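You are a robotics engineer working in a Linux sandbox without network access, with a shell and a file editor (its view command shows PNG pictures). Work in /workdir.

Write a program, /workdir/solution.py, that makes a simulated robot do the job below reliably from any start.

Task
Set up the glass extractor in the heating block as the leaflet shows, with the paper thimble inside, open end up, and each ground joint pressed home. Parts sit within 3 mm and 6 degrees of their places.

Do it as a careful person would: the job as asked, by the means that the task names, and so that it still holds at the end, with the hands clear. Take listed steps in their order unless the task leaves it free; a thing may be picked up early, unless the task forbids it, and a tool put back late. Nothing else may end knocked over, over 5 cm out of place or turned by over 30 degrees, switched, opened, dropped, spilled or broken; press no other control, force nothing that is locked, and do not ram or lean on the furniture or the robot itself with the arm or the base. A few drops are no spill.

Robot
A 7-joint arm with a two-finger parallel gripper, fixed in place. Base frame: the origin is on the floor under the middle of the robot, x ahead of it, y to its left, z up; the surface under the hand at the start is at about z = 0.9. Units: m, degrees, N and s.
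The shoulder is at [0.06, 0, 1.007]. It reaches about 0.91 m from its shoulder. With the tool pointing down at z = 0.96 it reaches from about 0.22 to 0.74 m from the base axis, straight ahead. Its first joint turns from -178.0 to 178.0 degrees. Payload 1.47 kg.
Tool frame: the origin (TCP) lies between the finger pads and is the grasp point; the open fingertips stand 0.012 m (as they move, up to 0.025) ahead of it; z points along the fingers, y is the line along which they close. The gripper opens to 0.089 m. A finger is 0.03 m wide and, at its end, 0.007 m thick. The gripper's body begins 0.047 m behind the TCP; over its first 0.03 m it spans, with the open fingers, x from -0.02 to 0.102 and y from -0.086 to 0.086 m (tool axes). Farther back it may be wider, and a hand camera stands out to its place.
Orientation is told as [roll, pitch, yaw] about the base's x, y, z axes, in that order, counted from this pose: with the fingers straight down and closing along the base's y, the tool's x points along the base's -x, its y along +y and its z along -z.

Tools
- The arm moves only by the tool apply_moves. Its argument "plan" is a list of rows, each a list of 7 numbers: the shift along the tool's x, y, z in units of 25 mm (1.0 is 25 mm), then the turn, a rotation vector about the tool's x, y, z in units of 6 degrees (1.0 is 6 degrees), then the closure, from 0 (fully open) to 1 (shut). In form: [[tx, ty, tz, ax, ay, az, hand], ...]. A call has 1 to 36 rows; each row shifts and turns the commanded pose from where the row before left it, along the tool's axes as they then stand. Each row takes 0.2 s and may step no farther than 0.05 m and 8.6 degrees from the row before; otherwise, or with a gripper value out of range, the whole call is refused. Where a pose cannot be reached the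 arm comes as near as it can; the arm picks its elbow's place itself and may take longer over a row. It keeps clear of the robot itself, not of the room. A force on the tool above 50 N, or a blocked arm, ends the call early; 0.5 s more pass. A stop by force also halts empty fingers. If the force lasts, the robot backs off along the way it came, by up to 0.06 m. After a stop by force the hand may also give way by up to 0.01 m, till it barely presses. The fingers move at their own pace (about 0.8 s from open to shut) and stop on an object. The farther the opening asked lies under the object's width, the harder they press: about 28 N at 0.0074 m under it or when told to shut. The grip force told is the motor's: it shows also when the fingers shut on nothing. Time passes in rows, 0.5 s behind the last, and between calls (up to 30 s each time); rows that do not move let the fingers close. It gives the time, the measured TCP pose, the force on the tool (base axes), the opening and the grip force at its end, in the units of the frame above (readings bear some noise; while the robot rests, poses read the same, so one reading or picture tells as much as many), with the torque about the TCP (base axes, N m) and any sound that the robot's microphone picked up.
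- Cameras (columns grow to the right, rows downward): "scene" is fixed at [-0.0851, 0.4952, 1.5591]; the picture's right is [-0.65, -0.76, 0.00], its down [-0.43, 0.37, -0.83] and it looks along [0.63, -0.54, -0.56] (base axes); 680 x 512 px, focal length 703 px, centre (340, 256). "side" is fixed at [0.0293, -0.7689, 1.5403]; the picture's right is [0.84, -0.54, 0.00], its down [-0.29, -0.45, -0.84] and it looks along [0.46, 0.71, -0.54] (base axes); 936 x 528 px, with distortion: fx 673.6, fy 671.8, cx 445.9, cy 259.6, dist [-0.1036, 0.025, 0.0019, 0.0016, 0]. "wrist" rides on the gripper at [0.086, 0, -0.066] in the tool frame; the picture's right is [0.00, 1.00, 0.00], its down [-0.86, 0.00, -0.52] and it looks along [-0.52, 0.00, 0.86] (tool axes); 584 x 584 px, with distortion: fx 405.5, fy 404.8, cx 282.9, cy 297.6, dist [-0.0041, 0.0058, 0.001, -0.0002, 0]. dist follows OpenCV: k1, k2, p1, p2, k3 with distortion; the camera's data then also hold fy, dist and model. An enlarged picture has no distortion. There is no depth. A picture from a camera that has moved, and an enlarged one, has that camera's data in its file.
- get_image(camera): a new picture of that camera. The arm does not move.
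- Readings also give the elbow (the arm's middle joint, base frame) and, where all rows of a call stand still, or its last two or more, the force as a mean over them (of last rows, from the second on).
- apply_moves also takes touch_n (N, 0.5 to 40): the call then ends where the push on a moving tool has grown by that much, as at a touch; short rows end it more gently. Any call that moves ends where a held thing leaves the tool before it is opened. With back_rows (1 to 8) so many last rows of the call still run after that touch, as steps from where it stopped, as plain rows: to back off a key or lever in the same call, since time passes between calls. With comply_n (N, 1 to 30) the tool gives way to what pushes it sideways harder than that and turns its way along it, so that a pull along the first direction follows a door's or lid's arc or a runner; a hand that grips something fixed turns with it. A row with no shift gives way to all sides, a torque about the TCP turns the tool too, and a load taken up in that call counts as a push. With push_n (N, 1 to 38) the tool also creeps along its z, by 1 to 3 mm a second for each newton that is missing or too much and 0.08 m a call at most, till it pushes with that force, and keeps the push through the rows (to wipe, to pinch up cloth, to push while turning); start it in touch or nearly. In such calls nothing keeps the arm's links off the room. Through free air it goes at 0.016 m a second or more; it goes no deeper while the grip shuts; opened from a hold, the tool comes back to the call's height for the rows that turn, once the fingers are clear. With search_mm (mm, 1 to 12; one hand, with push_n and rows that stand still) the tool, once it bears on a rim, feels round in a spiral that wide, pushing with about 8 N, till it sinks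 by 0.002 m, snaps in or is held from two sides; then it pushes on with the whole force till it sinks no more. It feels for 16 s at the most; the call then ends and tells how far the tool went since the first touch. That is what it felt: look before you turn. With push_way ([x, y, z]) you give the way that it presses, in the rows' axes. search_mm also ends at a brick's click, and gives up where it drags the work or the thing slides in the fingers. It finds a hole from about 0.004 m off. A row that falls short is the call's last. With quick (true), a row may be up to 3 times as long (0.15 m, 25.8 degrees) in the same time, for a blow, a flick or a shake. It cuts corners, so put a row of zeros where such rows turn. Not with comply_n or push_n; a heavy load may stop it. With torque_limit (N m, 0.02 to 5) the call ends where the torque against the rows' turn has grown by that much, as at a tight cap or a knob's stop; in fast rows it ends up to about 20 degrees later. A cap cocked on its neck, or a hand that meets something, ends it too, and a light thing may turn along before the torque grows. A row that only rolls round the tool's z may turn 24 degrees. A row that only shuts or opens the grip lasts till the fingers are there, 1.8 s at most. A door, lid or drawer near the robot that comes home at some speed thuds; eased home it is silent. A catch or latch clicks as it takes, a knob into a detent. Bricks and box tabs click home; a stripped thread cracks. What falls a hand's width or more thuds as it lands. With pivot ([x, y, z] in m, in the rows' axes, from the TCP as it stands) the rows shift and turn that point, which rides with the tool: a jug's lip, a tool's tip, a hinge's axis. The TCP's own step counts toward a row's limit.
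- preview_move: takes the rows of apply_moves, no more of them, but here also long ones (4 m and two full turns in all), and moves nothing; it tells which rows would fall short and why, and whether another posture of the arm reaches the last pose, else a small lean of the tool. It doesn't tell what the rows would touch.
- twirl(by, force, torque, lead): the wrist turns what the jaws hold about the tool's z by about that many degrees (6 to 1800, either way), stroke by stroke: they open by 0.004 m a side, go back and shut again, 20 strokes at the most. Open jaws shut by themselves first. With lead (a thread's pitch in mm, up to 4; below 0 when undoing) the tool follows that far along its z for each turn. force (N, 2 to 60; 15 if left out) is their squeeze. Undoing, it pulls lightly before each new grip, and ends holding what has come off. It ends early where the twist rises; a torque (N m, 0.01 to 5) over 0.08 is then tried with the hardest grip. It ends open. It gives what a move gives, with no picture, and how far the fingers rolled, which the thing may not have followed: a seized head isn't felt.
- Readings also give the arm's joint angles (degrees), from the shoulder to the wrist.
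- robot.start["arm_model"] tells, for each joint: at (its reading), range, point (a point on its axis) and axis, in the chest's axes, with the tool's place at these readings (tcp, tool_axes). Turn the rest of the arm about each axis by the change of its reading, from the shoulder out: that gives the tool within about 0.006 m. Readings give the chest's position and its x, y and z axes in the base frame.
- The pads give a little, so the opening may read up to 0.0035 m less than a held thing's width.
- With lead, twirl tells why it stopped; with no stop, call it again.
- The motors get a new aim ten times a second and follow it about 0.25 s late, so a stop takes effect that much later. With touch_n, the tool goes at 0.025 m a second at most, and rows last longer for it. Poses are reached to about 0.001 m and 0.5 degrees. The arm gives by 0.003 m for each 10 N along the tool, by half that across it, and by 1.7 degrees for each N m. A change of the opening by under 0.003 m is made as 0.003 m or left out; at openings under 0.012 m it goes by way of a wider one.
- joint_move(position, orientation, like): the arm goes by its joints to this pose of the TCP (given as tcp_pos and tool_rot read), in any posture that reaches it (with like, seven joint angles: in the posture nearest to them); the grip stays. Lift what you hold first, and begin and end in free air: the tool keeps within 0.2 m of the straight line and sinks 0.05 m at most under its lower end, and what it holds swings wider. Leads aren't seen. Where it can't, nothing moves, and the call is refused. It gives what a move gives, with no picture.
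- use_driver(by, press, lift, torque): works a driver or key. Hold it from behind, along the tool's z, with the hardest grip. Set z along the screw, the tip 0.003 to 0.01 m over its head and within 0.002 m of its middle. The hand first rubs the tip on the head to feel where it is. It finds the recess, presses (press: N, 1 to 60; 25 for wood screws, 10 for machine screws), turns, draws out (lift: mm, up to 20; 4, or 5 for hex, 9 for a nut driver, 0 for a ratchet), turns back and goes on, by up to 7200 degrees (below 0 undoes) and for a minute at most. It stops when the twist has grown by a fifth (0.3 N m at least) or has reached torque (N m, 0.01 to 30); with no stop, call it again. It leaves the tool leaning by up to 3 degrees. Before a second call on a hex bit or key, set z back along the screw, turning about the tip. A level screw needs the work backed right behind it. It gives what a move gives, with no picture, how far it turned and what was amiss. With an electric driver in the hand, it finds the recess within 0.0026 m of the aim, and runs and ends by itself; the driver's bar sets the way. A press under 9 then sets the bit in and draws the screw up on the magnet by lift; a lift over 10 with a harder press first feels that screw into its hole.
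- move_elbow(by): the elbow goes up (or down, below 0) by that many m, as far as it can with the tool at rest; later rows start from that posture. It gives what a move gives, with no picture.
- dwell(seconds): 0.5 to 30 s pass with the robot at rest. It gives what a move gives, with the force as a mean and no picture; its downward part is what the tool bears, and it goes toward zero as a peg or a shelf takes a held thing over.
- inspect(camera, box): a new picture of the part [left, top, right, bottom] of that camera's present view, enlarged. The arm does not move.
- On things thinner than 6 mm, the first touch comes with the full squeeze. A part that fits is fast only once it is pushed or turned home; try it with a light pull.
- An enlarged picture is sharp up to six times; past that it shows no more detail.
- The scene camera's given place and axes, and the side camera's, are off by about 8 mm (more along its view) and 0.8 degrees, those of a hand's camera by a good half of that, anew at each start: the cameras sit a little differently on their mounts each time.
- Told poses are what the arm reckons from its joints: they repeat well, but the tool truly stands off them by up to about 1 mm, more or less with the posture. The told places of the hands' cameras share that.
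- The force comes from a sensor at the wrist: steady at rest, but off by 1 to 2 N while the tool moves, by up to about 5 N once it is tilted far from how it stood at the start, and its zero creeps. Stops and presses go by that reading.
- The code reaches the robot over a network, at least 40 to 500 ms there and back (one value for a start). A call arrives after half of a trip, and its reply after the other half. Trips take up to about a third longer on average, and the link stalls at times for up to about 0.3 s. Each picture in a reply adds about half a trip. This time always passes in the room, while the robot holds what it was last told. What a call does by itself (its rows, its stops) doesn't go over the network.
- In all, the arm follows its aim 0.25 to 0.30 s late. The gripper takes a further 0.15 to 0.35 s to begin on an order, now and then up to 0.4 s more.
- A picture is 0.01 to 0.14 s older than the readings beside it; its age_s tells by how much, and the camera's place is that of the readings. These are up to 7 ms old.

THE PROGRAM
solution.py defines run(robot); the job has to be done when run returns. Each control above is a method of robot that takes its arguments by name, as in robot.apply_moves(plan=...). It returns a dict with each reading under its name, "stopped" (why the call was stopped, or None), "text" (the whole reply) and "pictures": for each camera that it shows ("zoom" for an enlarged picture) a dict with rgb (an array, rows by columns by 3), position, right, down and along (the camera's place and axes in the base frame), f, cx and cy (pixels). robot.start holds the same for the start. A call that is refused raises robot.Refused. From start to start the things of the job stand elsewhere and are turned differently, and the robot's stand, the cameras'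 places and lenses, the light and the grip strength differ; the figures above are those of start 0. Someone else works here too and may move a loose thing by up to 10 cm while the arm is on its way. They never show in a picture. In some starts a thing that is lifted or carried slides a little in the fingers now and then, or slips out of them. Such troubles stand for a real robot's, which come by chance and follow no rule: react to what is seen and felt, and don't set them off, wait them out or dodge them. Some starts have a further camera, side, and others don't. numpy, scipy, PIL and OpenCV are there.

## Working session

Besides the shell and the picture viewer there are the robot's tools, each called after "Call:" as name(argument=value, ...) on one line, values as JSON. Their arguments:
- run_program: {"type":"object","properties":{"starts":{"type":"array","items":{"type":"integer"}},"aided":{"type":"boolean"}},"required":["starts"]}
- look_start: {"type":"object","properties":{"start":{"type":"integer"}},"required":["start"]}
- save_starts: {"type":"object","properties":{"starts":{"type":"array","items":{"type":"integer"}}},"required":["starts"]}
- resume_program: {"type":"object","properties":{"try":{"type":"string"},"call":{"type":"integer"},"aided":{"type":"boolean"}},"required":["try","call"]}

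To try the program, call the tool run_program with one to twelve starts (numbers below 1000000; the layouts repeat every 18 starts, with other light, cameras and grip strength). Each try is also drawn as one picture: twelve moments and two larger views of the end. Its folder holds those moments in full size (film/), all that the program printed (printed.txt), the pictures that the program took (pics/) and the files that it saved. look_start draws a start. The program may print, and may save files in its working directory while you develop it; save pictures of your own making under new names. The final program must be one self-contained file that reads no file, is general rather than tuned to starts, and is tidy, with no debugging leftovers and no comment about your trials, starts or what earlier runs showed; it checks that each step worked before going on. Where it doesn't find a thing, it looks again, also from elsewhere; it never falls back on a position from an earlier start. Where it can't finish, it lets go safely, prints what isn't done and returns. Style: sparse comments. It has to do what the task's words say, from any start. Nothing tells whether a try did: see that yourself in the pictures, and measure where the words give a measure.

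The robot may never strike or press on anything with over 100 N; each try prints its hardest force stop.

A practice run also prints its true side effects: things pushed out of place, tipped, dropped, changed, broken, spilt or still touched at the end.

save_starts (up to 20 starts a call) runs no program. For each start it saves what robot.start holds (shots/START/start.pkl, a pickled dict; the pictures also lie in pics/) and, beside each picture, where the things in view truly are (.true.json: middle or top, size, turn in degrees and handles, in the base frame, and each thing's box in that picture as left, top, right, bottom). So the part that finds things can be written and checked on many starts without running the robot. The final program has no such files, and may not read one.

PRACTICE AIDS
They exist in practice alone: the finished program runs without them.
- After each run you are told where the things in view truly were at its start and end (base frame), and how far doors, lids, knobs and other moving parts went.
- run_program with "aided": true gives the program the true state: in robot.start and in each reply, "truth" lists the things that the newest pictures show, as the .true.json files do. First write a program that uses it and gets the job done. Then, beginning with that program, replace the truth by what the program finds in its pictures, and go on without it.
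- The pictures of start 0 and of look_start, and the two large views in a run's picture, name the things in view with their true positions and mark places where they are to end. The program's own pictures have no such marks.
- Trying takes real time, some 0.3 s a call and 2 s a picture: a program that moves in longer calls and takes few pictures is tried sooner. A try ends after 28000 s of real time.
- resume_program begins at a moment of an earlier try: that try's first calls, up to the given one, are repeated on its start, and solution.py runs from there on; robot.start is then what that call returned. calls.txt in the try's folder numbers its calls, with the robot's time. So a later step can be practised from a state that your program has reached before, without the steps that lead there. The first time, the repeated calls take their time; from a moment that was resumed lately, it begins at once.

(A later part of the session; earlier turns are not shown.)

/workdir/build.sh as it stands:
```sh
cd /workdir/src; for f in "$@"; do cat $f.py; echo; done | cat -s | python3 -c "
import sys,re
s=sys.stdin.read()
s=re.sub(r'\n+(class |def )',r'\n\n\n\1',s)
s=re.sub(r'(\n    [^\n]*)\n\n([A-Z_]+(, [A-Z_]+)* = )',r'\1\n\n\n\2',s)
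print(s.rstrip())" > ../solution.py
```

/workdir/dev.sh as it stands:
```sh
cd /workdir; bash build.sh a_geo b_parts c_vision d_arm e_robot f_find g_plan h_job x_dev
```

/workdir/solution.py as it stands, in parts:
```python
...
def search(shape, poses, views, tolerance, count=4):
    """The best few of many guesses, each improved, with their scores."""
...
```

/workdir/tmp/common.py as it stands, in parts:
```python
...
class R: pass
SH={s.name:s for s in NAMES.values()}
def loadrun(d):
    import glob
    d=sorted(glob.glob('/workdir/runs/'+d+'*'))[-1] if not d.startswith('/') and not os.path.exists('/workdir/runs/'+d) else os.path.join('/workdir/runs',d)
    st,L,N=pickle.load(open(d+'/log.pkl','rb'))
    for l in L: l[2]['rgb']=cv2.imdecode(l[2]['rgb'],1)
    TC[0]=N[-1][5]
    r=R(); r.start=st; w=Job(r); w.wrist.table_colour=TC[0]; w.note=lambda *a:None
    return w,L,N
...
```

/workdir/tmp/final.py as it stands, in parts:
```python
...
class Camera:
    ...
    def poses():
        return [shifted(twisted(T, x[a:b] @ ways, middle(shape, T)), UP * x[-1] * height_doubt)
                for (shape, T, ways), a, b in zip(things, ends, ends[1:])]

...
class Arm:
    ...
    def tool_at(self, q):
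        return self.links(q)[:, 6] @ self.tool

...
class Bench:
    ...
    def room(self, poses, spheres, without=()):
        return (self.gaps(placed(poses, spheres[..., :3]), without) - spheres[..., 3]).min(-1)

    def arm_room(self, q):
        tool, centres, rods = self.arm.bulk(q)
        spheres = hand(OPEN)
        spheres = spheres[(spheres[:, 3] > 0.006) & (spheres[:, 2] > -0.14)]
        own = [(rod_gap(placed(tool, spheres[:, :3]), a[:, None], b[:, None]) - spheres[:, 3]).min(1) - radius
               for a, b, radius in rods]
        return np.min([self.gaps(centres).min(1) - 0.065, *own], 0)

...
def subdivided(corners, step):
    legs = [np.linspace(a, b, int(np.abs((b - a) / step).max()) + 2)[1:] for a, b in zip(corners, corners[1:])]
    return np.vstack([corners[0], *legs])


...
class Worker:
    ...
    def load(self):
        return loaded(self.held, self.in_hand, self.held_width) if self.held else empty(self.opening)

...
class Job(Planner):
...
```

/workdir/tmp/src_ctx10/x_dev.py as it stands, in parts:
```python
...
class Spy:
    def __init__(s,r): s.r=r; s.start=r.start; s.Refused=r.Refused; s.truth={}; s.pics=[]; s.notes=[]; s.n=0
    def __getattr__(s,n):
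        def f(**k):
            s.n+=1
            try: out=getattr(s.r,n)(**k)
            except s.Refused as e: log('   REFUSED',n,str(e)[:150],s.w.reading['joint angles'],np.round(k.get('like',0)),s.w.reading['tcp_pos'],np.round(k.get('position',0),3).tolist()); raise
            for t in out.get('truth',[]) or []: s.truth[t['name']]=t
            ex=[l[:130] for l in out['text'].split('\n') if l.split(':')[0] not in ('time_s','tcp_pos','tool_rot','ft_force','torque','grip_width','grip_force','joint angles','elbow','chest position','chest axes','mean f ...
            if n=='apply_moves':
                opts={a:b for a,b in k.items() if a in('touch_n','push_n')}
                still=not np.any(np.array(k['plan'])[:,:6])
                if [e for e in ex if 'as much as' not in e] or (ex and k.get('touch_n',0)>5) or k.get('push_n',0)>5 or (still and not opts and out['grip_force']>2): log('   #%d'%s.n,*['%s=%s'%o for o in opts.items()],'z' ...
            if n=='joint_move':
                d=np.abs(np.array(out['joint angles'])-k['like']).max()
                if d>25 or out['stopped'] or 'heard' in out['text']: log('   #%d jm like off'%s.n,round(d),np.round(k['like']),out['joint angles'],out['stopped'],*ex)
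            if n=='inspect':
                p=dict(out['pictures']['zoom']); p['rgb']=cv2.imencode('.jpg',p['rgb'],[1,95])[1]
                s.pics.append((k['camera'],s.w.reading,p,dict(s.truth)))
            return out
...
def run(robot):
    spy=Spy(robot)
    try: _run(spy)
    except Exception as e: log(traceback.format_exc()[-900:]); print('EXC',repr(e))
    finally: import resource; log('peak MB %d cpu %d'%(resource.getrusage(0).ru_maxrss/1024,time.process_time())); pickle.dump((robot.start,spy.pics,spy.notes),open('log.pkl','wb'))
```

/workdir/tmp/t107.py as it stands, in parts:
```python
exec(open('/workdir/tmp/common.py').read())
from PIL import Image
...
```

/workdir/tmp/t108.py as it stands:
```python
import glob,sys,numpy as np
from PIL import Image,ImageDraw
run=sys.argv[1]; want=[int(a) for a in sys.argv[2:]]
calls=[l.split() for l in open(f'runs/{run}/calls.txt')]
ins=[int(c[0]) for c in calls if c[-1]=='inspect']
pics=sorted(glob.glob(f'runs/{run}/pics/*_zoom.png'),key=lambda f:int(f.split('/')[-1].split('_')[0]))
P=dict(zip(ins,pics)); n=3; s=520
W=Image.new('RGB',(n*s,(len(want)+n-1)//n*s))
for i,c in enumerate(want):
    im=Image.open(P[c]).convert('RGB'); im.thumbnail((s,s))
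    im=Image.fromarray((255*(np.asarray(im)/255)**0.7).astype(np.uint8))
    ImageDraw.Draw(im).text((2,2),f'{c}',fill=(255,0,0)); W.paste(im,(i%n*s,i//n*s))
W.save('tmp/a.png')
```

View /workdir/tmp/a.png

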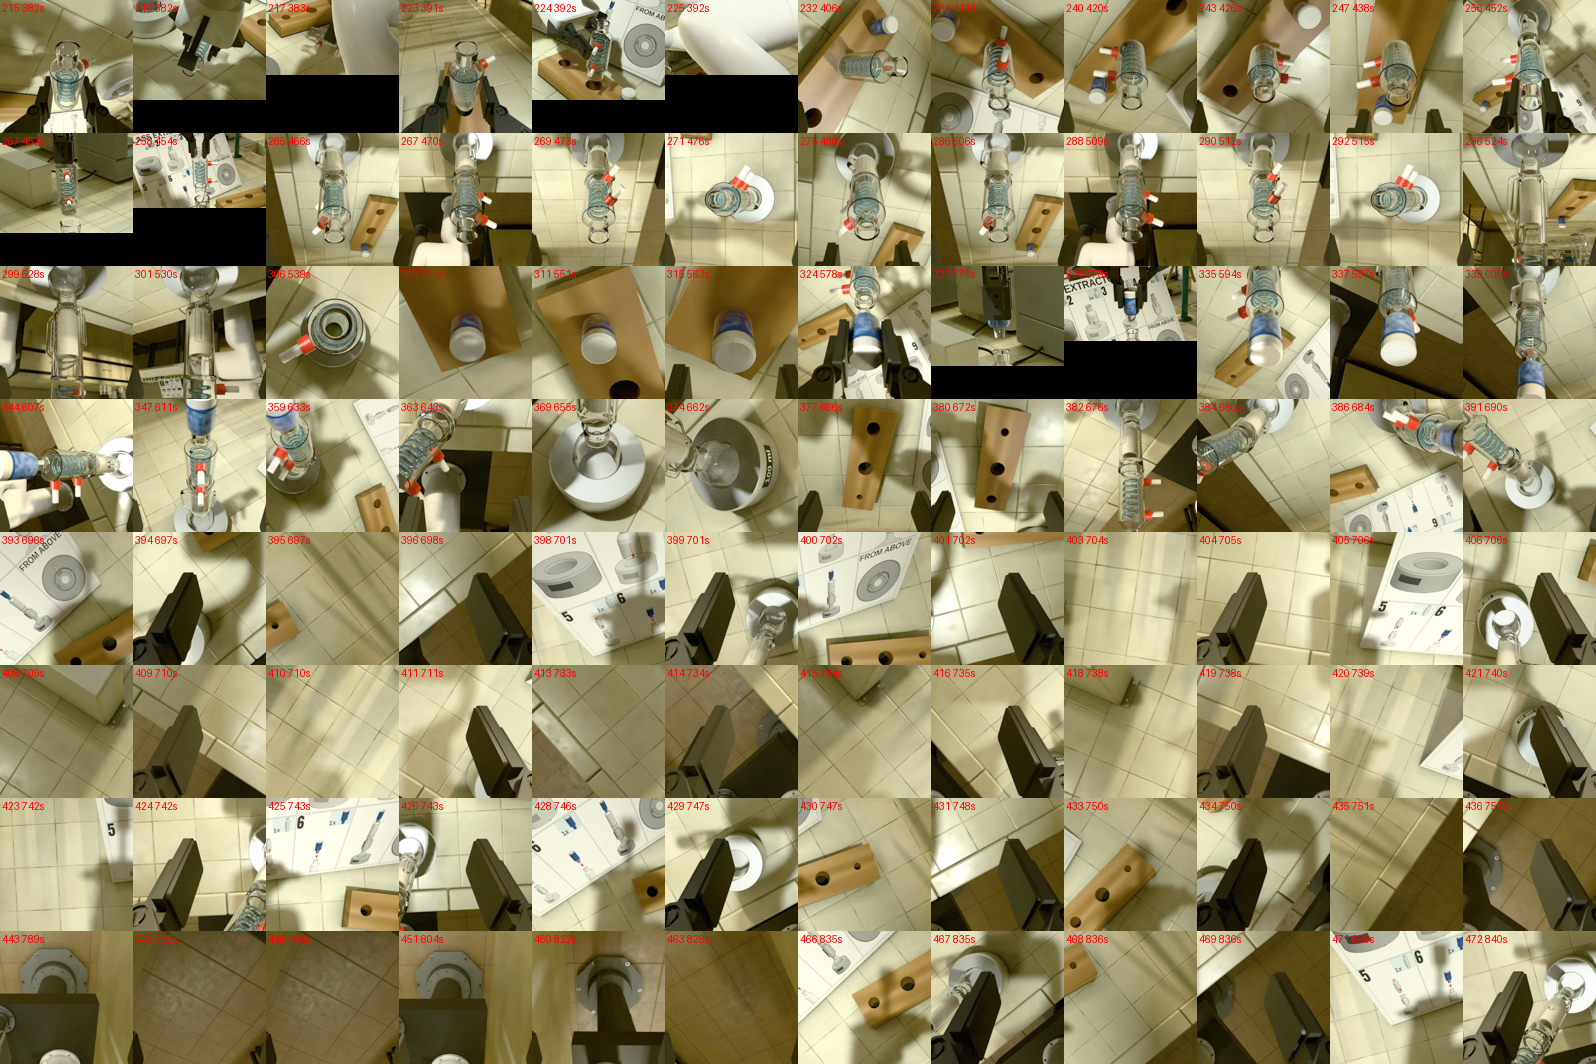

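View /workdir/runs/057_start131/film.png

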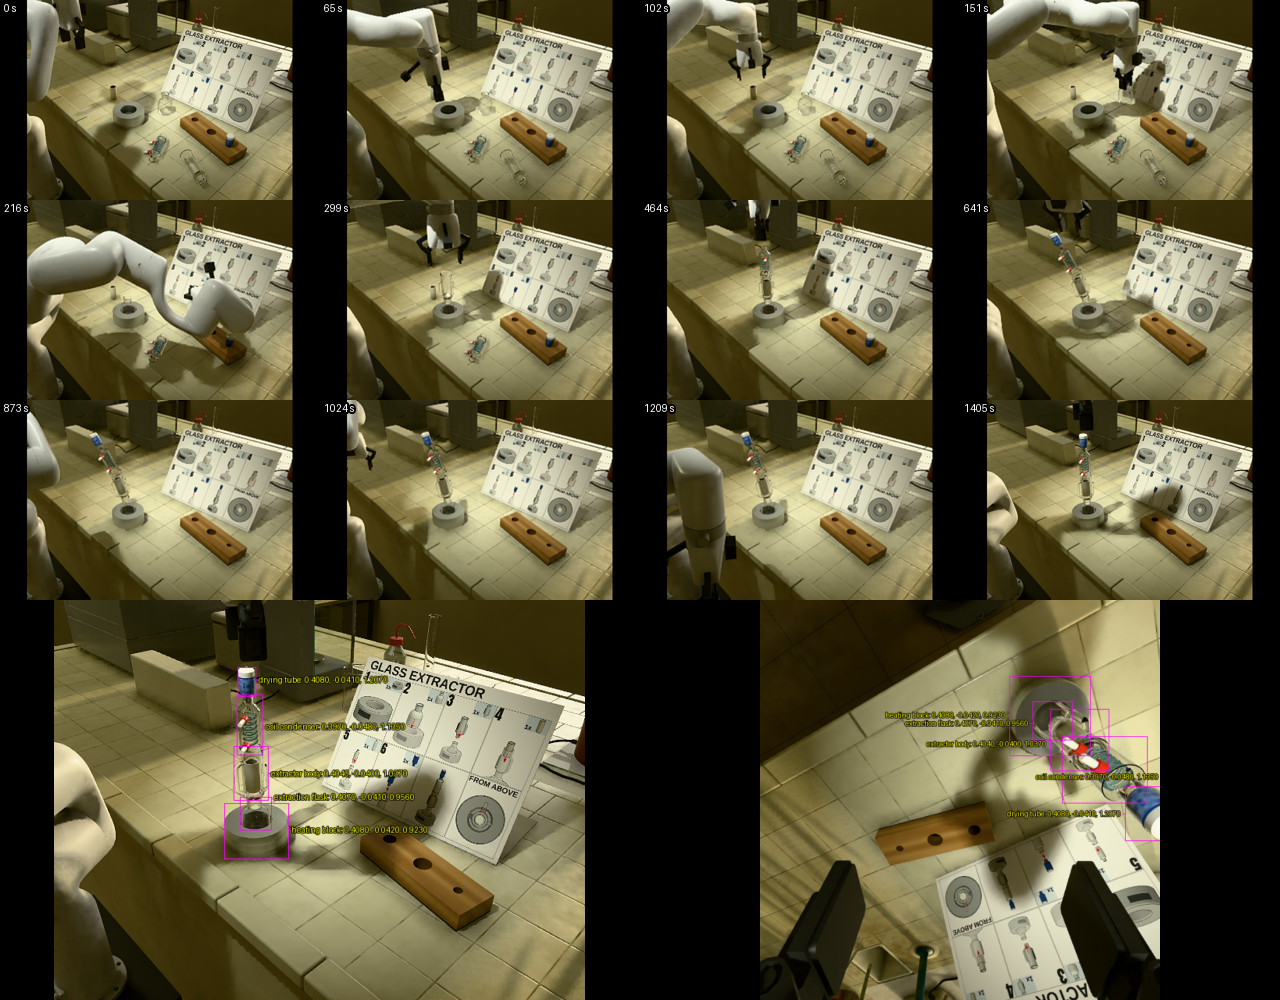

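```bash
cd /workdir && sed -n '333,366p' runs/057_start131/calls.txt | tr '\n' ';'; echo; ls runs/057_start131/film; python3 tmp/t108.py 057_start131 339 344 347 359 363 382; cat tmp/t102.py | head -30
```

```text
333 591.8 s apply_moves;334 593.3 s joint_move;335 593.8 s inspect;336 596.7 s joint_move;337 597.1 s inspect;338 599.9 s joint_move;339 600.3 s inspect;340 601.7 s joint_move;341 603.2 s joint_move;342 604.8 s joint_move;343 606.4 s joint_move;344 606.9 s inspect;345 608.6 s joint_move;346 610.2 s joint_move;347 610.6 s inspect;348 619.5 s joint_move;349 620.8 s joint_move;350 622.1 s joint_move;351 623.4 s joint_move;352 624.8 s joint_move;353 626.1 s joint_move;354 627.4 s joint_move;355 628.8 s joint_move;356 630.1 s joint_move;357 631.5 s joint_move;358 632.8 s joint_move;359 633.2 s inspect;360 638.8 s apply_moves;361 640.7 s joint_move;362 642.5 s joint_move;363 643.0 s inspect;364 645.6 s apply_moves;365 648.2 s joint_move;366 651.0 s joint_move;
00_0s.png
01_65s.png
02_102s.png
03_151s.png
04_216s.png
05_299s.png
06_464s.png
07_641s.png
08_873s.png
09_1024s.png
10_1209s.png
11_1405s.png
# look poses with and without the filled hand
exec(open('tmp/common.py').read())
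import collections
C,ST=pickle.load(open('tmp/t98c.pkl','rb'))
class Fake:
    class Refused(Exception): pass
    def __init__(s,st): s.start=st; s.log=[]
    def joint_move(s,position,orientation,like):
        s.log.append(like); return dict(s.start,**{'tcp_pos':position,'tool_rot':orientation,'joint angles':like,'text':'','stopped':None})
_empty=empty
def one(k):
    global empty
    run,name,P,home,T,level=C[k]; out=[]
    for filled in (1,):
        empty=_empty if filled else hand
        w=Job(Fake(ST[run])); w.note=lambda *a:None; w.bench.level=level; w.bench.poses={SH[a]:b for a,b in P.items()}
        w.picture_of=lambda c,s:(w.tool,np.degrees(np.arcsin(-(w.tool@w.mount)[2,2])).round(),w.bench.room(w.tool[None],_empty(OPEN))[0])
        s=SH[name]; top=PARTS[PARTS.index(s)-1]
        looks=[(BLOCK,[65,65]),(BLOCK,[35]*4)]+([] if s is FLASK else [(top,[90] if top is THIMBLE else [52,52,52,88] if top.rods else [65,65])])
        if s is TUBE: looks+=[(BODY,[52,52,52,88])]
        w.park()
        for sh,dips in looks:
            V=w.close_ups(sh,w.bench.poses[sh],dips)
            out.append(((name.split()[-1],sh.name.split()[-1],len(dips),filled),len(V),[v[1] for v in V],min([v[2] for v in V]+[1])))
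    return out
A=sum(pmap(one,range(0,len(C),4)),[])
for key in sorted({a[0] for a in A}):
    B=[a for a in A if a[0]==key]
    print(key,'n',min(a[1] for a in B),'%.1f'%np.mean([a[1] for a in B]),'dips',sorted(collections.Counter(int(x) for a in B for x in a[2]).items()),'straddling',sum(a[3]<0.015 for a in B),'/',len(B))
```

```bash
cd /workdir && cat > tmp/replay.py <<'E'
def run(robot):
    r=robot.start
    print(r['time_s'],r['joint angles'],r['tcp_pos'],r['tool_rot'],r['grip_width'],r['text'][-200:] if 'heard' in r['text'] else '')
E
cat tmp/t98.py | head -20; bash dev.sh; grep -n "RANDOM =" solution.py
```

```text
# chain of moves for fallen parts
exec(open('tmp/common.py').read())
import glob,collections
def cases(run):
    r=R(); r.start,_,N=pickle.load(open(run,'rb')); w=Job(r); out=[]; rng=np.random.default_rng(1)
    for s in PARTS:
        ii=[i for i,x in enumerate(N) if x[0]=='move' and x[1]==s.name]
        if not ii: continue
        at(w,N,ii[0]); home=middle(s,w.bench.poses[s]); blk=w.bench.poses[BLOCK][:3,3]
        for k in range(4):
            w.bench.poses.pop(s,None)
            while 1:
                spot=home+(blk-home)*rng.uniform(0,1.1)+rng.normal(size=3)*0.05; spot[2]=w.bench.level+0.001
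                T=lying(s,spot[None])[0]; sk=placed(T,s.skin)
                if sk[:,2].min()<w.bench.level-0.002: continue
                g=min(sh.distance(local(P,sk)).min() for sh,P in w.bench.poses.items())
                if g>0 and (k%2 or g<0.01): break
            out.append((r.start['arm_model'] and run,s.name,{a.name:b for a,b in w.bench.poses.items()},home,T,w.bench.level))
    return out,r.start
if not os.path.exists('tmp/t98c.pkl'):
21:RANDOM = np.random.default_rng(0)
```

```bash
cd /workdir && python3 - <<'E'
def sub(f,a,b):
    s=open(f).read(); assert s.count(a)==1,(f,a,s.count(a)); open(f,'w').write(s.replace(a,b))
sub('src/x_dev.py',"s.notes=[]; s.n=0","s.notes=[]; s.n=0; s.moves=[]")
sub('src/x_dev.py',"""            if n=='joint_move':
""","""            if n=='joint_move':
                s.moves.append((s.n,s.w.reading['joint angles'],k,{a:b for a,b in out.items() if a not in('pictures','truth')},{a.name:b for a,b in s.w.bench.poses.items()},[(a.name,b) for a,b in s.w.bench.ghosts],s.w.load(),s.w.bench.level))
""")
sub('src/x_dev.py',"open('log.pkl','wb'))","open('log.pkl','wb')); pickle.dump(spy.moves,open('moves.pkl','wb'))")
E
bash dev.sh; python3 -c "import solution"
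```

```text
(no output)
```

Call:
run_program(starts=[131,139,118,113], aided=true)

```text
start 131: the program ran to its end; ended at 624 s after 361 calls; force stops 0; side effects: none; picture: runs/058_start131/film.png
truly, at the start (base frame, m): heating block middle [0.411, -0.041, 0.923], turned 151.0 degrees; extraction flask middle [0.548, -0.099, 0.942], turned -138.0 degrees; paper thimble middle [0.457, 0.121, 0.93], turned 85.0 degrees; extractor body middle [0.38, -0.384, 0.918], turned 156.0 degrees; coil condenser middle [0.364, -0.235, 0.915], turned 118.0 degrees; drying tube middle [0.527, -0.408, 0.948], turned -100.0 degrees
truly, at the end (base frame, m): heating block middle [0.411, -0.041, 0.923], turned 151.0 degrees; extraction flask middle [0.41, -0.04, 0.956], turned -135.0 degrees; paper thimble middle [0.412, -0.041, 1.041], turned 47.0 degrees; extractor body middle [0.407, -0.038, 1.037], turned 151.0 degrees; coil condenser middle [0.404, -0.051, 1.135], turned 151.0 degrees; drying tube middle [0.41, -0.04, 1.207], turned -70.0 degrees
truly, parts that move: jet pump knob turns from 0 (shut) to 180 (open) degrees: 0 at the start, 0 to 0 on the way, 0 at the end
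The extractor is set up.

start 139: the program ran to its end; ended at 554 s after 367 calls; force stops 0; side effects: none; picture: runs/058_start139/film.png
truly, at the start (base frame, m): heating block middle [0.472, 0.169, 0.923], turned 10.0 degrees; extraction flask middle [0.574, 0.31, 0.942], turned 86.0 degrees; paper thimble middle [0.491, 0.298, 0.93], turned 27.0 degrees; extractor body middle [0.572, -0.28, 0.918], turned 61.0 degrees; coil condenser middle [0.541, 0.015, 0.915], turned -143.0 degrees; drying tube middle [0.552, -0.195, 0.948], turned -69.0 degrees; glassware holder middle [0.524, -0.121, 0.918], turned -69.0 degrees
truly, at the end (base frame, m): heating block middle [0.472, 0.169, 0.923], turned 10.0 degrees; extraction flask middle [0.472, 0.168, 0.956], turned 71.0 degrees; paper thimble middle [0.472, 0.168, 1.041], turned 19.0 degrees; extractor body middle [0.476, 0.169, 1.037], turned 10.0 degrees; coil condenser middle [0.47, 0.18, 1.135], turned 11.0 degrees; drying tube middle [0.472, 0.168, 1.207], turned -24.0 degrees
truly, parts that move: jet pump knob turns from 0 (shut) to 180 (open) degrees: 0 at the start, 0 to 0 on the way, 0 at the end
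The extractor is set up.

start 118: the program ran to its end; ended at 845 s after 486 calls; force stops 0; side effects: none; picture: runs/058_start118/film.png
truly, at the start (base frame, m): heating block middle [0.544, 0.027, 0.923], turned -13.0 degrees; extraction flask middle [0.575, 0.197, 0.942], turned -39.0 degrees; paper thimble middle [0.473, 0.182, 0.93], turned -30.0 degrees; extractor body middle [0.383, -0.148, 0.917], turned -13.0 degrees; coil condenser middle [0.485, -0.346, 0.918], turned 69.0 degrees; drying tube middle [0.428, -0.283, 0.948], turned -99.0 degrees
truly, at the end (base frame, m): heating block middle [0.544, 0.027, 0.923], turned -13.0 degrees; extraction flask middle [0.543, 0.027, 0.956], turned -53.0 degrees; paper thimble middle [0.543, 0.028, 1.041], turned -47.0 degrees; extractor body middle [0.547, 0.026, 1.037], turned -14.0 degrees; coil condenser middle [0.546, 0.039, 1.135], turned -12.0 degrees; drying tube middle [0.543, 0.027, 1.207], turned -57.0 degrees
Setback: the condenser slipped out of the fingers.
The extractor is set up.

start 113: the program ran to its end; ended at 577 s after 383 calls; force stops 0; side effects: none; picture: runs/058_start113/film.png
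truly, at the start (base frame, m): heating block middle [0.411, -0.041, 0.923], turned 151.0 degrees; extraction flask middle [0.548, -0.099, 0.942], turned -138.0 degrees; paper thimble middle [0.457, 0.121, 0.93], turned 85.0 degrees; extractor body middle [0.38, -0.384, 0.918], turned 156.0 degrees; coil condenser middle [0.364, -0.235, 0.915], turned 118.0 degrees; drying tube middle [0.527, -0.408, 0.948], turned -100.0 degrees; glassware holder middle [0.541, -0.329, 0.918], turned -100.0 degrees
truly, at the end (base frame, m): heating block middle [0.411, -0.041, 0.923], turned 151.0 degrees; extraction flask middle [0.41, -0.041, 0.956], turned -144.0 degrees; paper thimble middle [0.412, -0.041, 1.041], turned 61.0 degrees; extractor body middle [0.407, -0.039, 1.037], turned 146.0 degrees; coil condenser middle [0.403, -0.051, 1.135], turned 145.0 degrees; drying tube middle [0.41, -0.041, 1.207], turned -69.0 degrees
Not done: the extractor body is turned by 5 degrees.
```

```bash
cd /workdir; tail -n 42 runs/058_start113/log.txt | sed 's/  */ /g; s/\[ /[/g; s/ \]/]/g' | cut -c1-150; echo; tail -n 22 runs/058_start131/log.txt | sed 's/  */ /g; s/\[ /[/g; s/ \]/]/g' | cut -c1-150
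```

```text
36 t270 p71 hover thimble e[0.2 -0.2 0.1] tilt 0.0/0 0.48
 #176 z 0.9733 F [0.2, 0.4, 0.1] M [-0.05, 0.03, 0.01] w 0.0260 18.80
 #181 z 0.9734 F [0.7, 0.3, 0.1] M [-0.04, 0.12, 0.02] w 0.0260 17.80
37 t288 p74 held thimble e[-0.3 -1.1 0.] tilt 0.2/1 0.86 0.86 [0.2 -0. -0.2] [0.9 0. -0.3] [-0. -0.2 -0.]
38 t288 p77 hover body e[0.2 -0.4 0.1] dyaw 0.6 tilt 0.0/0 0.61
39 t295 p77 lower thimble 0.11 [0. 0. 0.]
40 t301 p78 confirm thimble e[-0.2 -1.2 0.1] tilt 0.0/0 1.76
41 t308 p80 confirm condenser e[0.4 -1.4 0.8] dyaw -1.2 tilt 89.8/90 1.76
42 t308 p80 move condenser a75^ s64 w38 c3.3 to [0.541 -0.33 0.914]
43 t315 p81 hover condenser e[0.4 -1.4 0.8] dyaw -1.2 tilt 89.8/90 0.68
 #210 z 0.9399 F [0.4, 0.0, 0.1] M [0.05, 0.05, 0.03] w 0.0372 27.20
44 t322 p84 held condenser e[0.8 0.4 1.3] dyaw 1.5 tilt 90.3/90 0.81 0.82 [0.2 -0.2 0.5] [-0.3 -0.3 1.1] [-0.3 -0.4 0.]
45 t330 p87 held condenser e[0.2 0.1 0.3] dyaw -3.6 tilt 0.3/0 0.54 0.54 [-0.1 0. 0.7] [-0.8 0.3 1.] [-0. -0. -0.]
46 t335 p87 lower condenser -0.26 [0. 0. 0.]
47 t359 p91 confirm condenser e[0.6 -1.2 0.6] dyaw -0.0 tilt 0.0/0 2.30
48 t359 p91 move condenser a0v s127 w22 c1.6 to [0.411 -0.041 1.075]
49 t368 p92 hover condenser e[0.6 -1.2 0.6] dyaw -0.0 tilt 0.0/0 0.62
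 #246 z 1.0413 F [0.7, 0.0, -0.3] M [-0.02, 0.07, 0.02] w 0.0207 27.60
50 t380 p95 held condenser e[-0.4 0.1 -0.4] dyaw -0.6 tilt 0.3/0 0.71 0.71 [-0.2 0. -0.6] [0.5 -0.9 -1.2] [-0. 0.1 0.]
51 t385 p95 lower condenser 0.89 [0. 0. 0.]
52 t400 p99 confirm condenser e[0.1 -0.5 -1.4] dyaw -0.2 tilt 0.0/0 2.35
53 t400 p99 move condenser a0v s127 w22 c1.3 to [0.411 -0.042 1.075]
54 t407 p100 hover condenser e[0.1 -0.5 -1.4] dyaw -0.2 tilt 0.0/0 0.60
 #273 z 1.2031 F [0.5, -0.1, -0.3] M [0.01, 0.07, 0.02] w 0.0207 27.60
 #275 push_n=22 z 1.2016 F [-0.3, 0.0, 20.1] M [0.06, 0.22, 0.02] w 0.0207 27.80 heard: snap
55 t430 p104 confirm condenser e[-0. -0.5 -0.4] dyaw 0.8 tilt 0.0/0 2.28
56 t451 p108 confirm body e[2.3 -2.1 0.1] dyaw 10.0 tilt 0.0/0 1.09
57 t451 p108 move condenser a0v s127 w22 c1.3 to [0.411 -0.042 1.075]
58 t464 p109 hover condenser e[-0. -0.5 -0.4] dyaw 0.8 tilt 0.0/0 0.60
 #310 z 1.2029 F [0.6, 0.2, -0.3] M [-0.05, 0.05, 0.02] w 0.0207 27.30
59 t487 p113 confirm condenser e[-0.3 -0.9 -0.4] dyaw 0.0 tilt 0.0/0 2.17
60 t508 p117 confirm body e[2.6 -0.9 0.1] dyaw -13.7 tilt 0.0/0 1.13
61 t515 p119 confirm tube e[-0.1 -1.2 0.6] tilt 0.0/0 2.32
62 t515 p119 move tube a0v s52 w26 c1.5 to [0.411 -0.042 1.179]
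63 t524 p120 hover tube e[-0.1 -1.2 0.6] tilt 0.0/0 0.30
 #350 z 0.9741 F [0.6, -0.2, 0.0] M [-0.03, 0.08, 0.02] w 0.0255 27.90
64 t536 p123 held tube e[0.8 -0.7 0.6] tilt 0.5/0 0.21 0.21 [0.2 0.1 -1.2] [1. 0.6 -2.3] [0.2 -0.3 0.]
65 t541 p123 lower tube 1.83 [0. 0. 0.]
 #361 push_n=22 z 1.2337 F [0.6, 0.6, 20.3] M [0.13, 0.13, 0.01] w 0.0255 27.90 heard: snap
66 t552 p125 confirm tube e[0.3 -1.2 -0.4] tilt 0.0/0 2.05
67 t572 p129 confirm condenser e[0.5 -1.2 -0.4] dyaw 0.4 tilt 0.0/0 2.12
peak MB 297 cpu 113

49 t429 p92 hover condenser e[-0.7 0.4 -0.1] dyaw 0.2 tilt 0.0/0 0.76
 #250 z 1.0413 F [0.3, -0.5, 0.2] M [0.08, 0.04, -0.01] w 0.0215 28.10
50 t443 p95 held condenser e[0.1 -0.2 -0.9] dyaw 2.9 tilt 0.5/1 0.88 0.88 [0.7 -0.4 0.2] [0.4 -1.5 0.1] [-0.2 -0.3 -0.]
51 t450 p95 lower condenser 1.48 [0. 0. 0.]
52 t466 p99 confirm condenser e[-0.7 0.2 -2.1] dyaw -0.1 tilt 0.0/0 2.25
53 t466 p99 move condenser a0v s127 w22 c1.3 to [0.41 -0.04 1.074]
54 t479 p100 hover condenser e[-0.7 0.2 -2.1] dyaw -0.1 tilt 0.0/0 0.68
 #278 z 1.2022 F [0.0, -0.6, 0.6] M [0.09, 0.02, -0.01] w 0.0213 28.10
 #280 push_n=22 z 1.2010 F [-0.1, -1.1, 19.7] M [0.06, 0.2, 0.01] w 0.0213 27.50 heard: snap
55 t506 p104 confirm condenser e[-0.5 -0.2 -1.1] dyaw 0.2 tilt 0.0/0 2.26
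56 t538 p108 confirm body e[0.9 -0.4 -0.6] dyaw 2.5 tilt 0.0/0 1.10
57 t548 p110 confirm tube e[-0.8 -0.3 -0.1] tilt 0.0/0 2.09
58 t548 p110 move tube a0v s52 w26 c1.5 to [0.41 -0.04 1.178]
59 t562 p111 hover tube e[-0.8 -0.3 -0.1] tilt 0.0/0 0.42
 #324 z 0.9725 F [0.2, -0.3, 0.4] M [0.08, 0.01, -0.02] w 0.0260 27.90
60 t576 p114 held tube e[-0.5 0.1 -1.] tilt 0.5/0 0.27 0.26 [0.3 0.1 -0.3] [0.1 0.3 -0.9] [0.1 -0.3 -0.]
61 t582 p114 lower tube 1.09 [0. 0. 0.]
 #335 push_n=22 z 1.2304 F [0.0, -0.4, 20.0] M [0.1, 0.17, -0.01] w 0.0260 28.20 heard: snap
62 t595 p116 confirm tube e[-0.3 -0.1 -1.1] tilt 0.0/0 1.98
 REFUSED joint_move it found no way there; nothing moved [-59.6, -18.6, -3.9, 120.3, 58.7, 115.2, -114.9] [-40. -51. 0. 120. 35. 91. -100.] [0.3617, -
63 t613 p120 confirm condenser e[-0.1 0.3 -1.1] dyaw 0.5 tilt 0.0/0 2.11
peak MB 294 cpu 105
```

```bash
cd /workdir && cat > tmp/t109.py <<'E'
exec(open('/workdir/tmp/common.py').read())
import glob
for d in sorted(glob.glob('runs/058_*')):
    r=R(); r.start=pickle.load(open(d+'/log.pkl','rb'))[0]; w=Job(r); M=pickle.load(open(d+'/moves.pkl','rb'))
    D=np.array([np.abs(np.array(m[3]['joint angles'])-m[2]['like']).max() for m in M])
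    print(d,len(M),'off like: pct',np.percentile(D,[50,90,99,100]))
    for m in M[-26:] if '131' in d or '113' in d else []:
        n,q0,k,out,P,G,load,level=m; w.bench.poses={SH[a]:b for a,b in P.items()}; w.bench.level=level
        path=subdivided(np.radians([q0,out['joint angles']]),0.02); tools=w.arm.tool_at(path)
        print(n,'%.0f'%out['time_s'],np.round(k['like']).astype(int),(np.array(out['joint angles'])-k['like']).round().astype(int),'room %.0f arm %.0f'%(1000*w.bench.room(tools,load).min(),1000*w.bench.arm_room(path).min()))
E
python3 tmp/t109.py
```

```text
runs/058_start113 148 off like: pct [ 1.26  3.72  9.04 16.9 ]
331 500 [-16  22   0  63  10 127  17] [ 1  0 -1  0  0  0  0] room 35 arm 27
333 502 [-26  32  21  44   4 133  28] [ 0  0 -1  0  0  0  0] room 46 arm 26
334 504 [ -1  34 -10  44   1 130  81] [0 0 0 0 0 0 0] room 49 arm 26
335 506 [ 24  35 -41  44  -2 127 134] [-1  0  1 -1  0  0  0] room 52 arm 49
336 508 [  7  15   0  62 -17 133 149] [ 1  0 -1  0  0  0  0] room 23 arm 47
338 512 [-35  31  -7  44  -1 102 108] [ 2  1 -5 -2  3  1 -1] room 18 arm 47
339 513 [-39  34   0  60  -5  88 111] [ 1  0 -2  0  1  0  0] room 40 arm 50
341 515 [-23  35   0  68 -39  88  65] [ 1  0 -1  0  1  0  0] room 24 arm 50
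344 520 [-21  35  -1  62 -38  93  62] [0 0 0 0 0 0 0] room 27 arm 49
345 523 [-41  32   0  60   0  88 136] [-1  0  1 -1  0  1  0] room 33 arm 49
346 524 [-41  31   0  65   0  84 136] [-1  0  1 -1  0  1  0] room 24 arm 50
352 532 [-41  23  -1  44   0 102 135] [ 1  0 -2  0  1  0  0] room 35 arm 50
353 534 [ -7  -8   0  70   0 118 140] [-1  0  0  0  0  0  0] room 40 arm 50
354 536 [ -7 -11   0  78   0 113 140] [-1  0  0  0  0  0  0] room 18 arm 50
366 549 [-11 -15   0  79   5 111 141] [ 2  0 -1  0  0  0  1] room 19 arm 50
368 552 [-12  -2   0  63   6 124  51] [ 5  0 -5  0  0  0  0] room 40 arm 43
370 555 [-21  -6   0  70   7 118  72] [ 9  0 -8  0 -1  0  1] room 38 arm 43
372 556 [-12  -2  -9  63   7 122  73] [0 0 0 0 0 0 0] room 49 arm 50
373 558 [ 29  14   1  55 -50 137  49] [-1  0  1  0 -1  0  0] room 23 arm 33
374 559 [ 28   5   1  78 -41 126  62] [-1  0  2  0  0  0  0] room 24 arm 33
376 560 [ 27   9   2  68 -45 131  57] [0 0 0 0 0 0 0] room 24 arm 41
377 563 [ 17  -5   1  76 -26 122 -30] [ 2  0 -2  0  0  0  0] room 22 arm 27
378 565 [   7  -19    0   84   -7  112 -116] [ 2  0 -1  0  0  0  0] room 22 arm 35
380 569 [ -5 -21  -1  86  -1 111  10] [-2  0  1  0  0  0  0] room 30 arm 34
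381 572 [-17 -23   0  88   5 110 134] [-3  0  2  0  1  0 -1] room 30 arm 34
383 577 [-65 -11  21  64   5 126 169] [0 0 0 0 0 0 0] room 47 arm 47
runs/058_start118 196 off like: pct [ 2.    7.45 15.3  21.97]
runs/058_start131 143 off like: pct [ 1.16  3.52  7.27 17.15]
309 538 [  7  15   0  63 -17 132 149] [0 0 0 0 0 0 0] room 23 arm 47
311 543 [-35  31  -7  44  -1 102 108] [ 3  1 -5 -1  3  1 -1] room 18 arm 47
312 545 [-39  34   0  60  -5  88 111] [ 1  0 -2  0  1  0  0] room 42 arm 50
314 548 [-23  35   0  68 -38  88  65] [ 1  0 -2  0  1  0  0] room 25 arm 50
317 555 [-21  35  -2  62 -38  93  62] [0 0 0 0 0 0 0] room 29 arm 49
318 558 [-31  34  -1  61 -19  91 -40] [0 0 0 0 0 0 0] room 36 arm 35
319 560 [ -41   32    0   60    0   88 -141] [-2  0  3  0 -2  0  1] room 36 arm 41
320 562 [ -41   31    0   66    0   83 -141] [-2  0  3  0 -2  0  1] room 24 arm 50
326 571 [ -41   28    0   44    0  102 -141] [-1  0  3  0 -2  0  1] room 35 arm 50
327 573 [ -24    8    0   61    0  107 -139] [-2  0  2  0  0  0  0] room 170 arm 50
328 574 [  -7  -12    0   79    0  113 -137] [ 1  0 -1  1  0  0  0] room 17 arm 50
340 592 [  -1  -14    0   78   -6  113 -123] [1 0 0 0 0 0 0] room 18 arm 50
342 595 [ -3   0   0  61  -5 125 -35] [-3  0  3  0  0  0  0] room 40 arm 35
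344 598 [  6  -1   0  64  -7 120 -57] [-7  0  7  0  0  0  0] room 38 arm 35
346 600 [ -1   2   8  57  -7 125 -58] [0 0 0 0 0 0 0] room 49 arm 45
347 602 [-29  14  21  50  15 132 -52] [ 0  0  0 -1  0  0  0] room 33 arm 38
348 603 [-57  25  35  44  37 139 -47] [ 1  0 -2  0  1  0  0] room 29 arm 30
349 605 [-36  16   0  63  39 134 -67] [0 0 0 0 0 0 0] room 22 arm 30
351 607 [-50  -1  -1  92  49 125 -91] [ 5  0 -5  0  0  0  0] room 22 arm 44
352 609 [ -63  -18   -1  120   59  116 -115] [ 3  0 -3  0 -1 -1  0] room 46 arm 49
355 611 [ -53  -29   -3  120   51  107 -110] [-2  0  1  0  1  1 -1] room 37 arm 50
356 612 [ -47  -40   -1  120   43   99 -105] [0 0 0 0 0 0 0] room 21 arm 50
357 613 [ -40  -51    0  120   35   91 -100] [ 2  0  0  0 -1 -1  1] room 21 arm 50
359 619 [-47 -38   7 102  25 102 -10] [ 2  0 -1  0 -1 -1  1] room 50 arm 35
360 622 [-54 -25  14  84  15 114  80] [ 2  0 -1  0 -1  0  1] room 59 arm 35
361 624 [-62 -12  22  65   5 126 169] [-1  0  1  0  0  0  0] room 381 arm 46
runs/058_start139 146 off like: pct [ 1.69  5.93 15.49 18.83]
```

```bash
cd /workdir && cp tmp/replay.py solution.py && cat > tmp/t110.py <<'E'
import glob,re,numpy as np
rows=[]
for f in sorted(glob.glob('runs/0[2-5]*/log.txt')):
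    if int(f[5:8])<29: continue
    L=open(f).read().split('\n'); snaps=0; prev=''; first=None
    for l in L:
        snaps+=l.count('snap')
        m=re.search(r'confirm (body|condenser) e\[(.*?)\] dyaw (\S+) tilt (\S+)/(\S+) (\S+)',l)
        if m and m[1]=='body' and snaps>=2 and 'confirm condenser' in prev and float(m[5])<3: rows.append((f[5:-8],float(m[3]),float(m[6])))
        if re.match(r'\d+ t',l): prev=l
A=np.array([r[1:] for r in rows]); print(len(A))
for a,b in ((0,1),(1,1.15),(1.15,1.3),(1.3,1.45),(1.45,1.6),(1.6,3)):
    e=np.abs(A[(A[:,1]>=a)&(A[:,1]<b),0]); print(a,b,len(e),np.sort(e)[::-1][:12])
E
python3 tmp/t110.py
```

```text
67
0 1 5 [14.9  6.9  2.4  0.5  0.4]
1 1.15 7 [166.7  13.7  10.    2.5   0.9   0.6   0.2]
1.15 1.3 19 [2.8 1.5 1.3 1.1 1.  0.7 0.6 0.6 0.5 0.5 0.4 0.4]
1.3 1.45 14 [2.7 1.5 1.3 1.2 1.1 1.  0.8 0.6 0.5 0.4 0.4 0.3]
1.45 1.6 16 [1.4 1.1 0.6 0.6 0.6 0.5 0.4 0.3 0.3 0.2 0.1 0.1]
1.6 3 6 [1.6 1.4 1.3 0.2 0.  0. ]
```

Call:
resume_program(try="runs/057_start131", call=348, aided=true)

```text
start 131: the program ran to its end; ended at 620 s after 0 calls; force stops 0; side effects: none; picture: runs/059_start131/film.png
truly, at the start (base frame, m): heating block middle [0.411, -0.041, 0.923], turned 151.0 degrees; extraction flask middle [0.548, -0.099, 0.942], turned -138.0 degrees; paper thimble middle [0.457, 0.121, 0.93], turned 85.0 degrees; extractor body middle [0.38, -0.384, 0.918], turned 156.0 degrees; coil condenser middle [0.364, -0.235, 0.915], turned 118.0 degrees; drying tube middle [0.527, -0.408, 0.948], turned -100.0 degrees
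truly, at the end (base frame, m): heating block middle [0.408, -0.042, 0.923], turned 147.0 degrees; extraction flask middle [0.406, -0.039, 0.959], turned -149.0 degrees; paper thimble middle [0.396, -0.02, 1.046], turned 47.0 degrees; extractor body middle [0.393, -0.022, 1.042], turned 152.0 degrees; coil condenser middle [0.366, 0.003, 1.139], turned 120.0 degrees; drying tube middle [0.36, 0.039, 1.203], turned -104.0 degrees
truly, parts that move: jet pump knob turns from 0 (shut) to 180 (open) degrees: 0 at the start, 0 to 0 on the way, 0 at the end
619.5 [-25.2, -22.1, -7.9, 92.5, -150.4, -86.0, 83.7] [0.3339, -0.0431, 1.2656] [29.8, 27.7, -105.2] 0.0887 es: [-25.2, -22.1, -7.9, 92.5, -150.4, -86.0, 83.7]
elbow: [0.0009, 0.02, 1.2981]
chest position: [-0.0, 0.0002, 1.0069]
chest axes: [[1.0, 0.0, 0.0], [0.0, 1.0, 0.0], [0.0, 0.0, 1.0]]
heard: pop, pop
```

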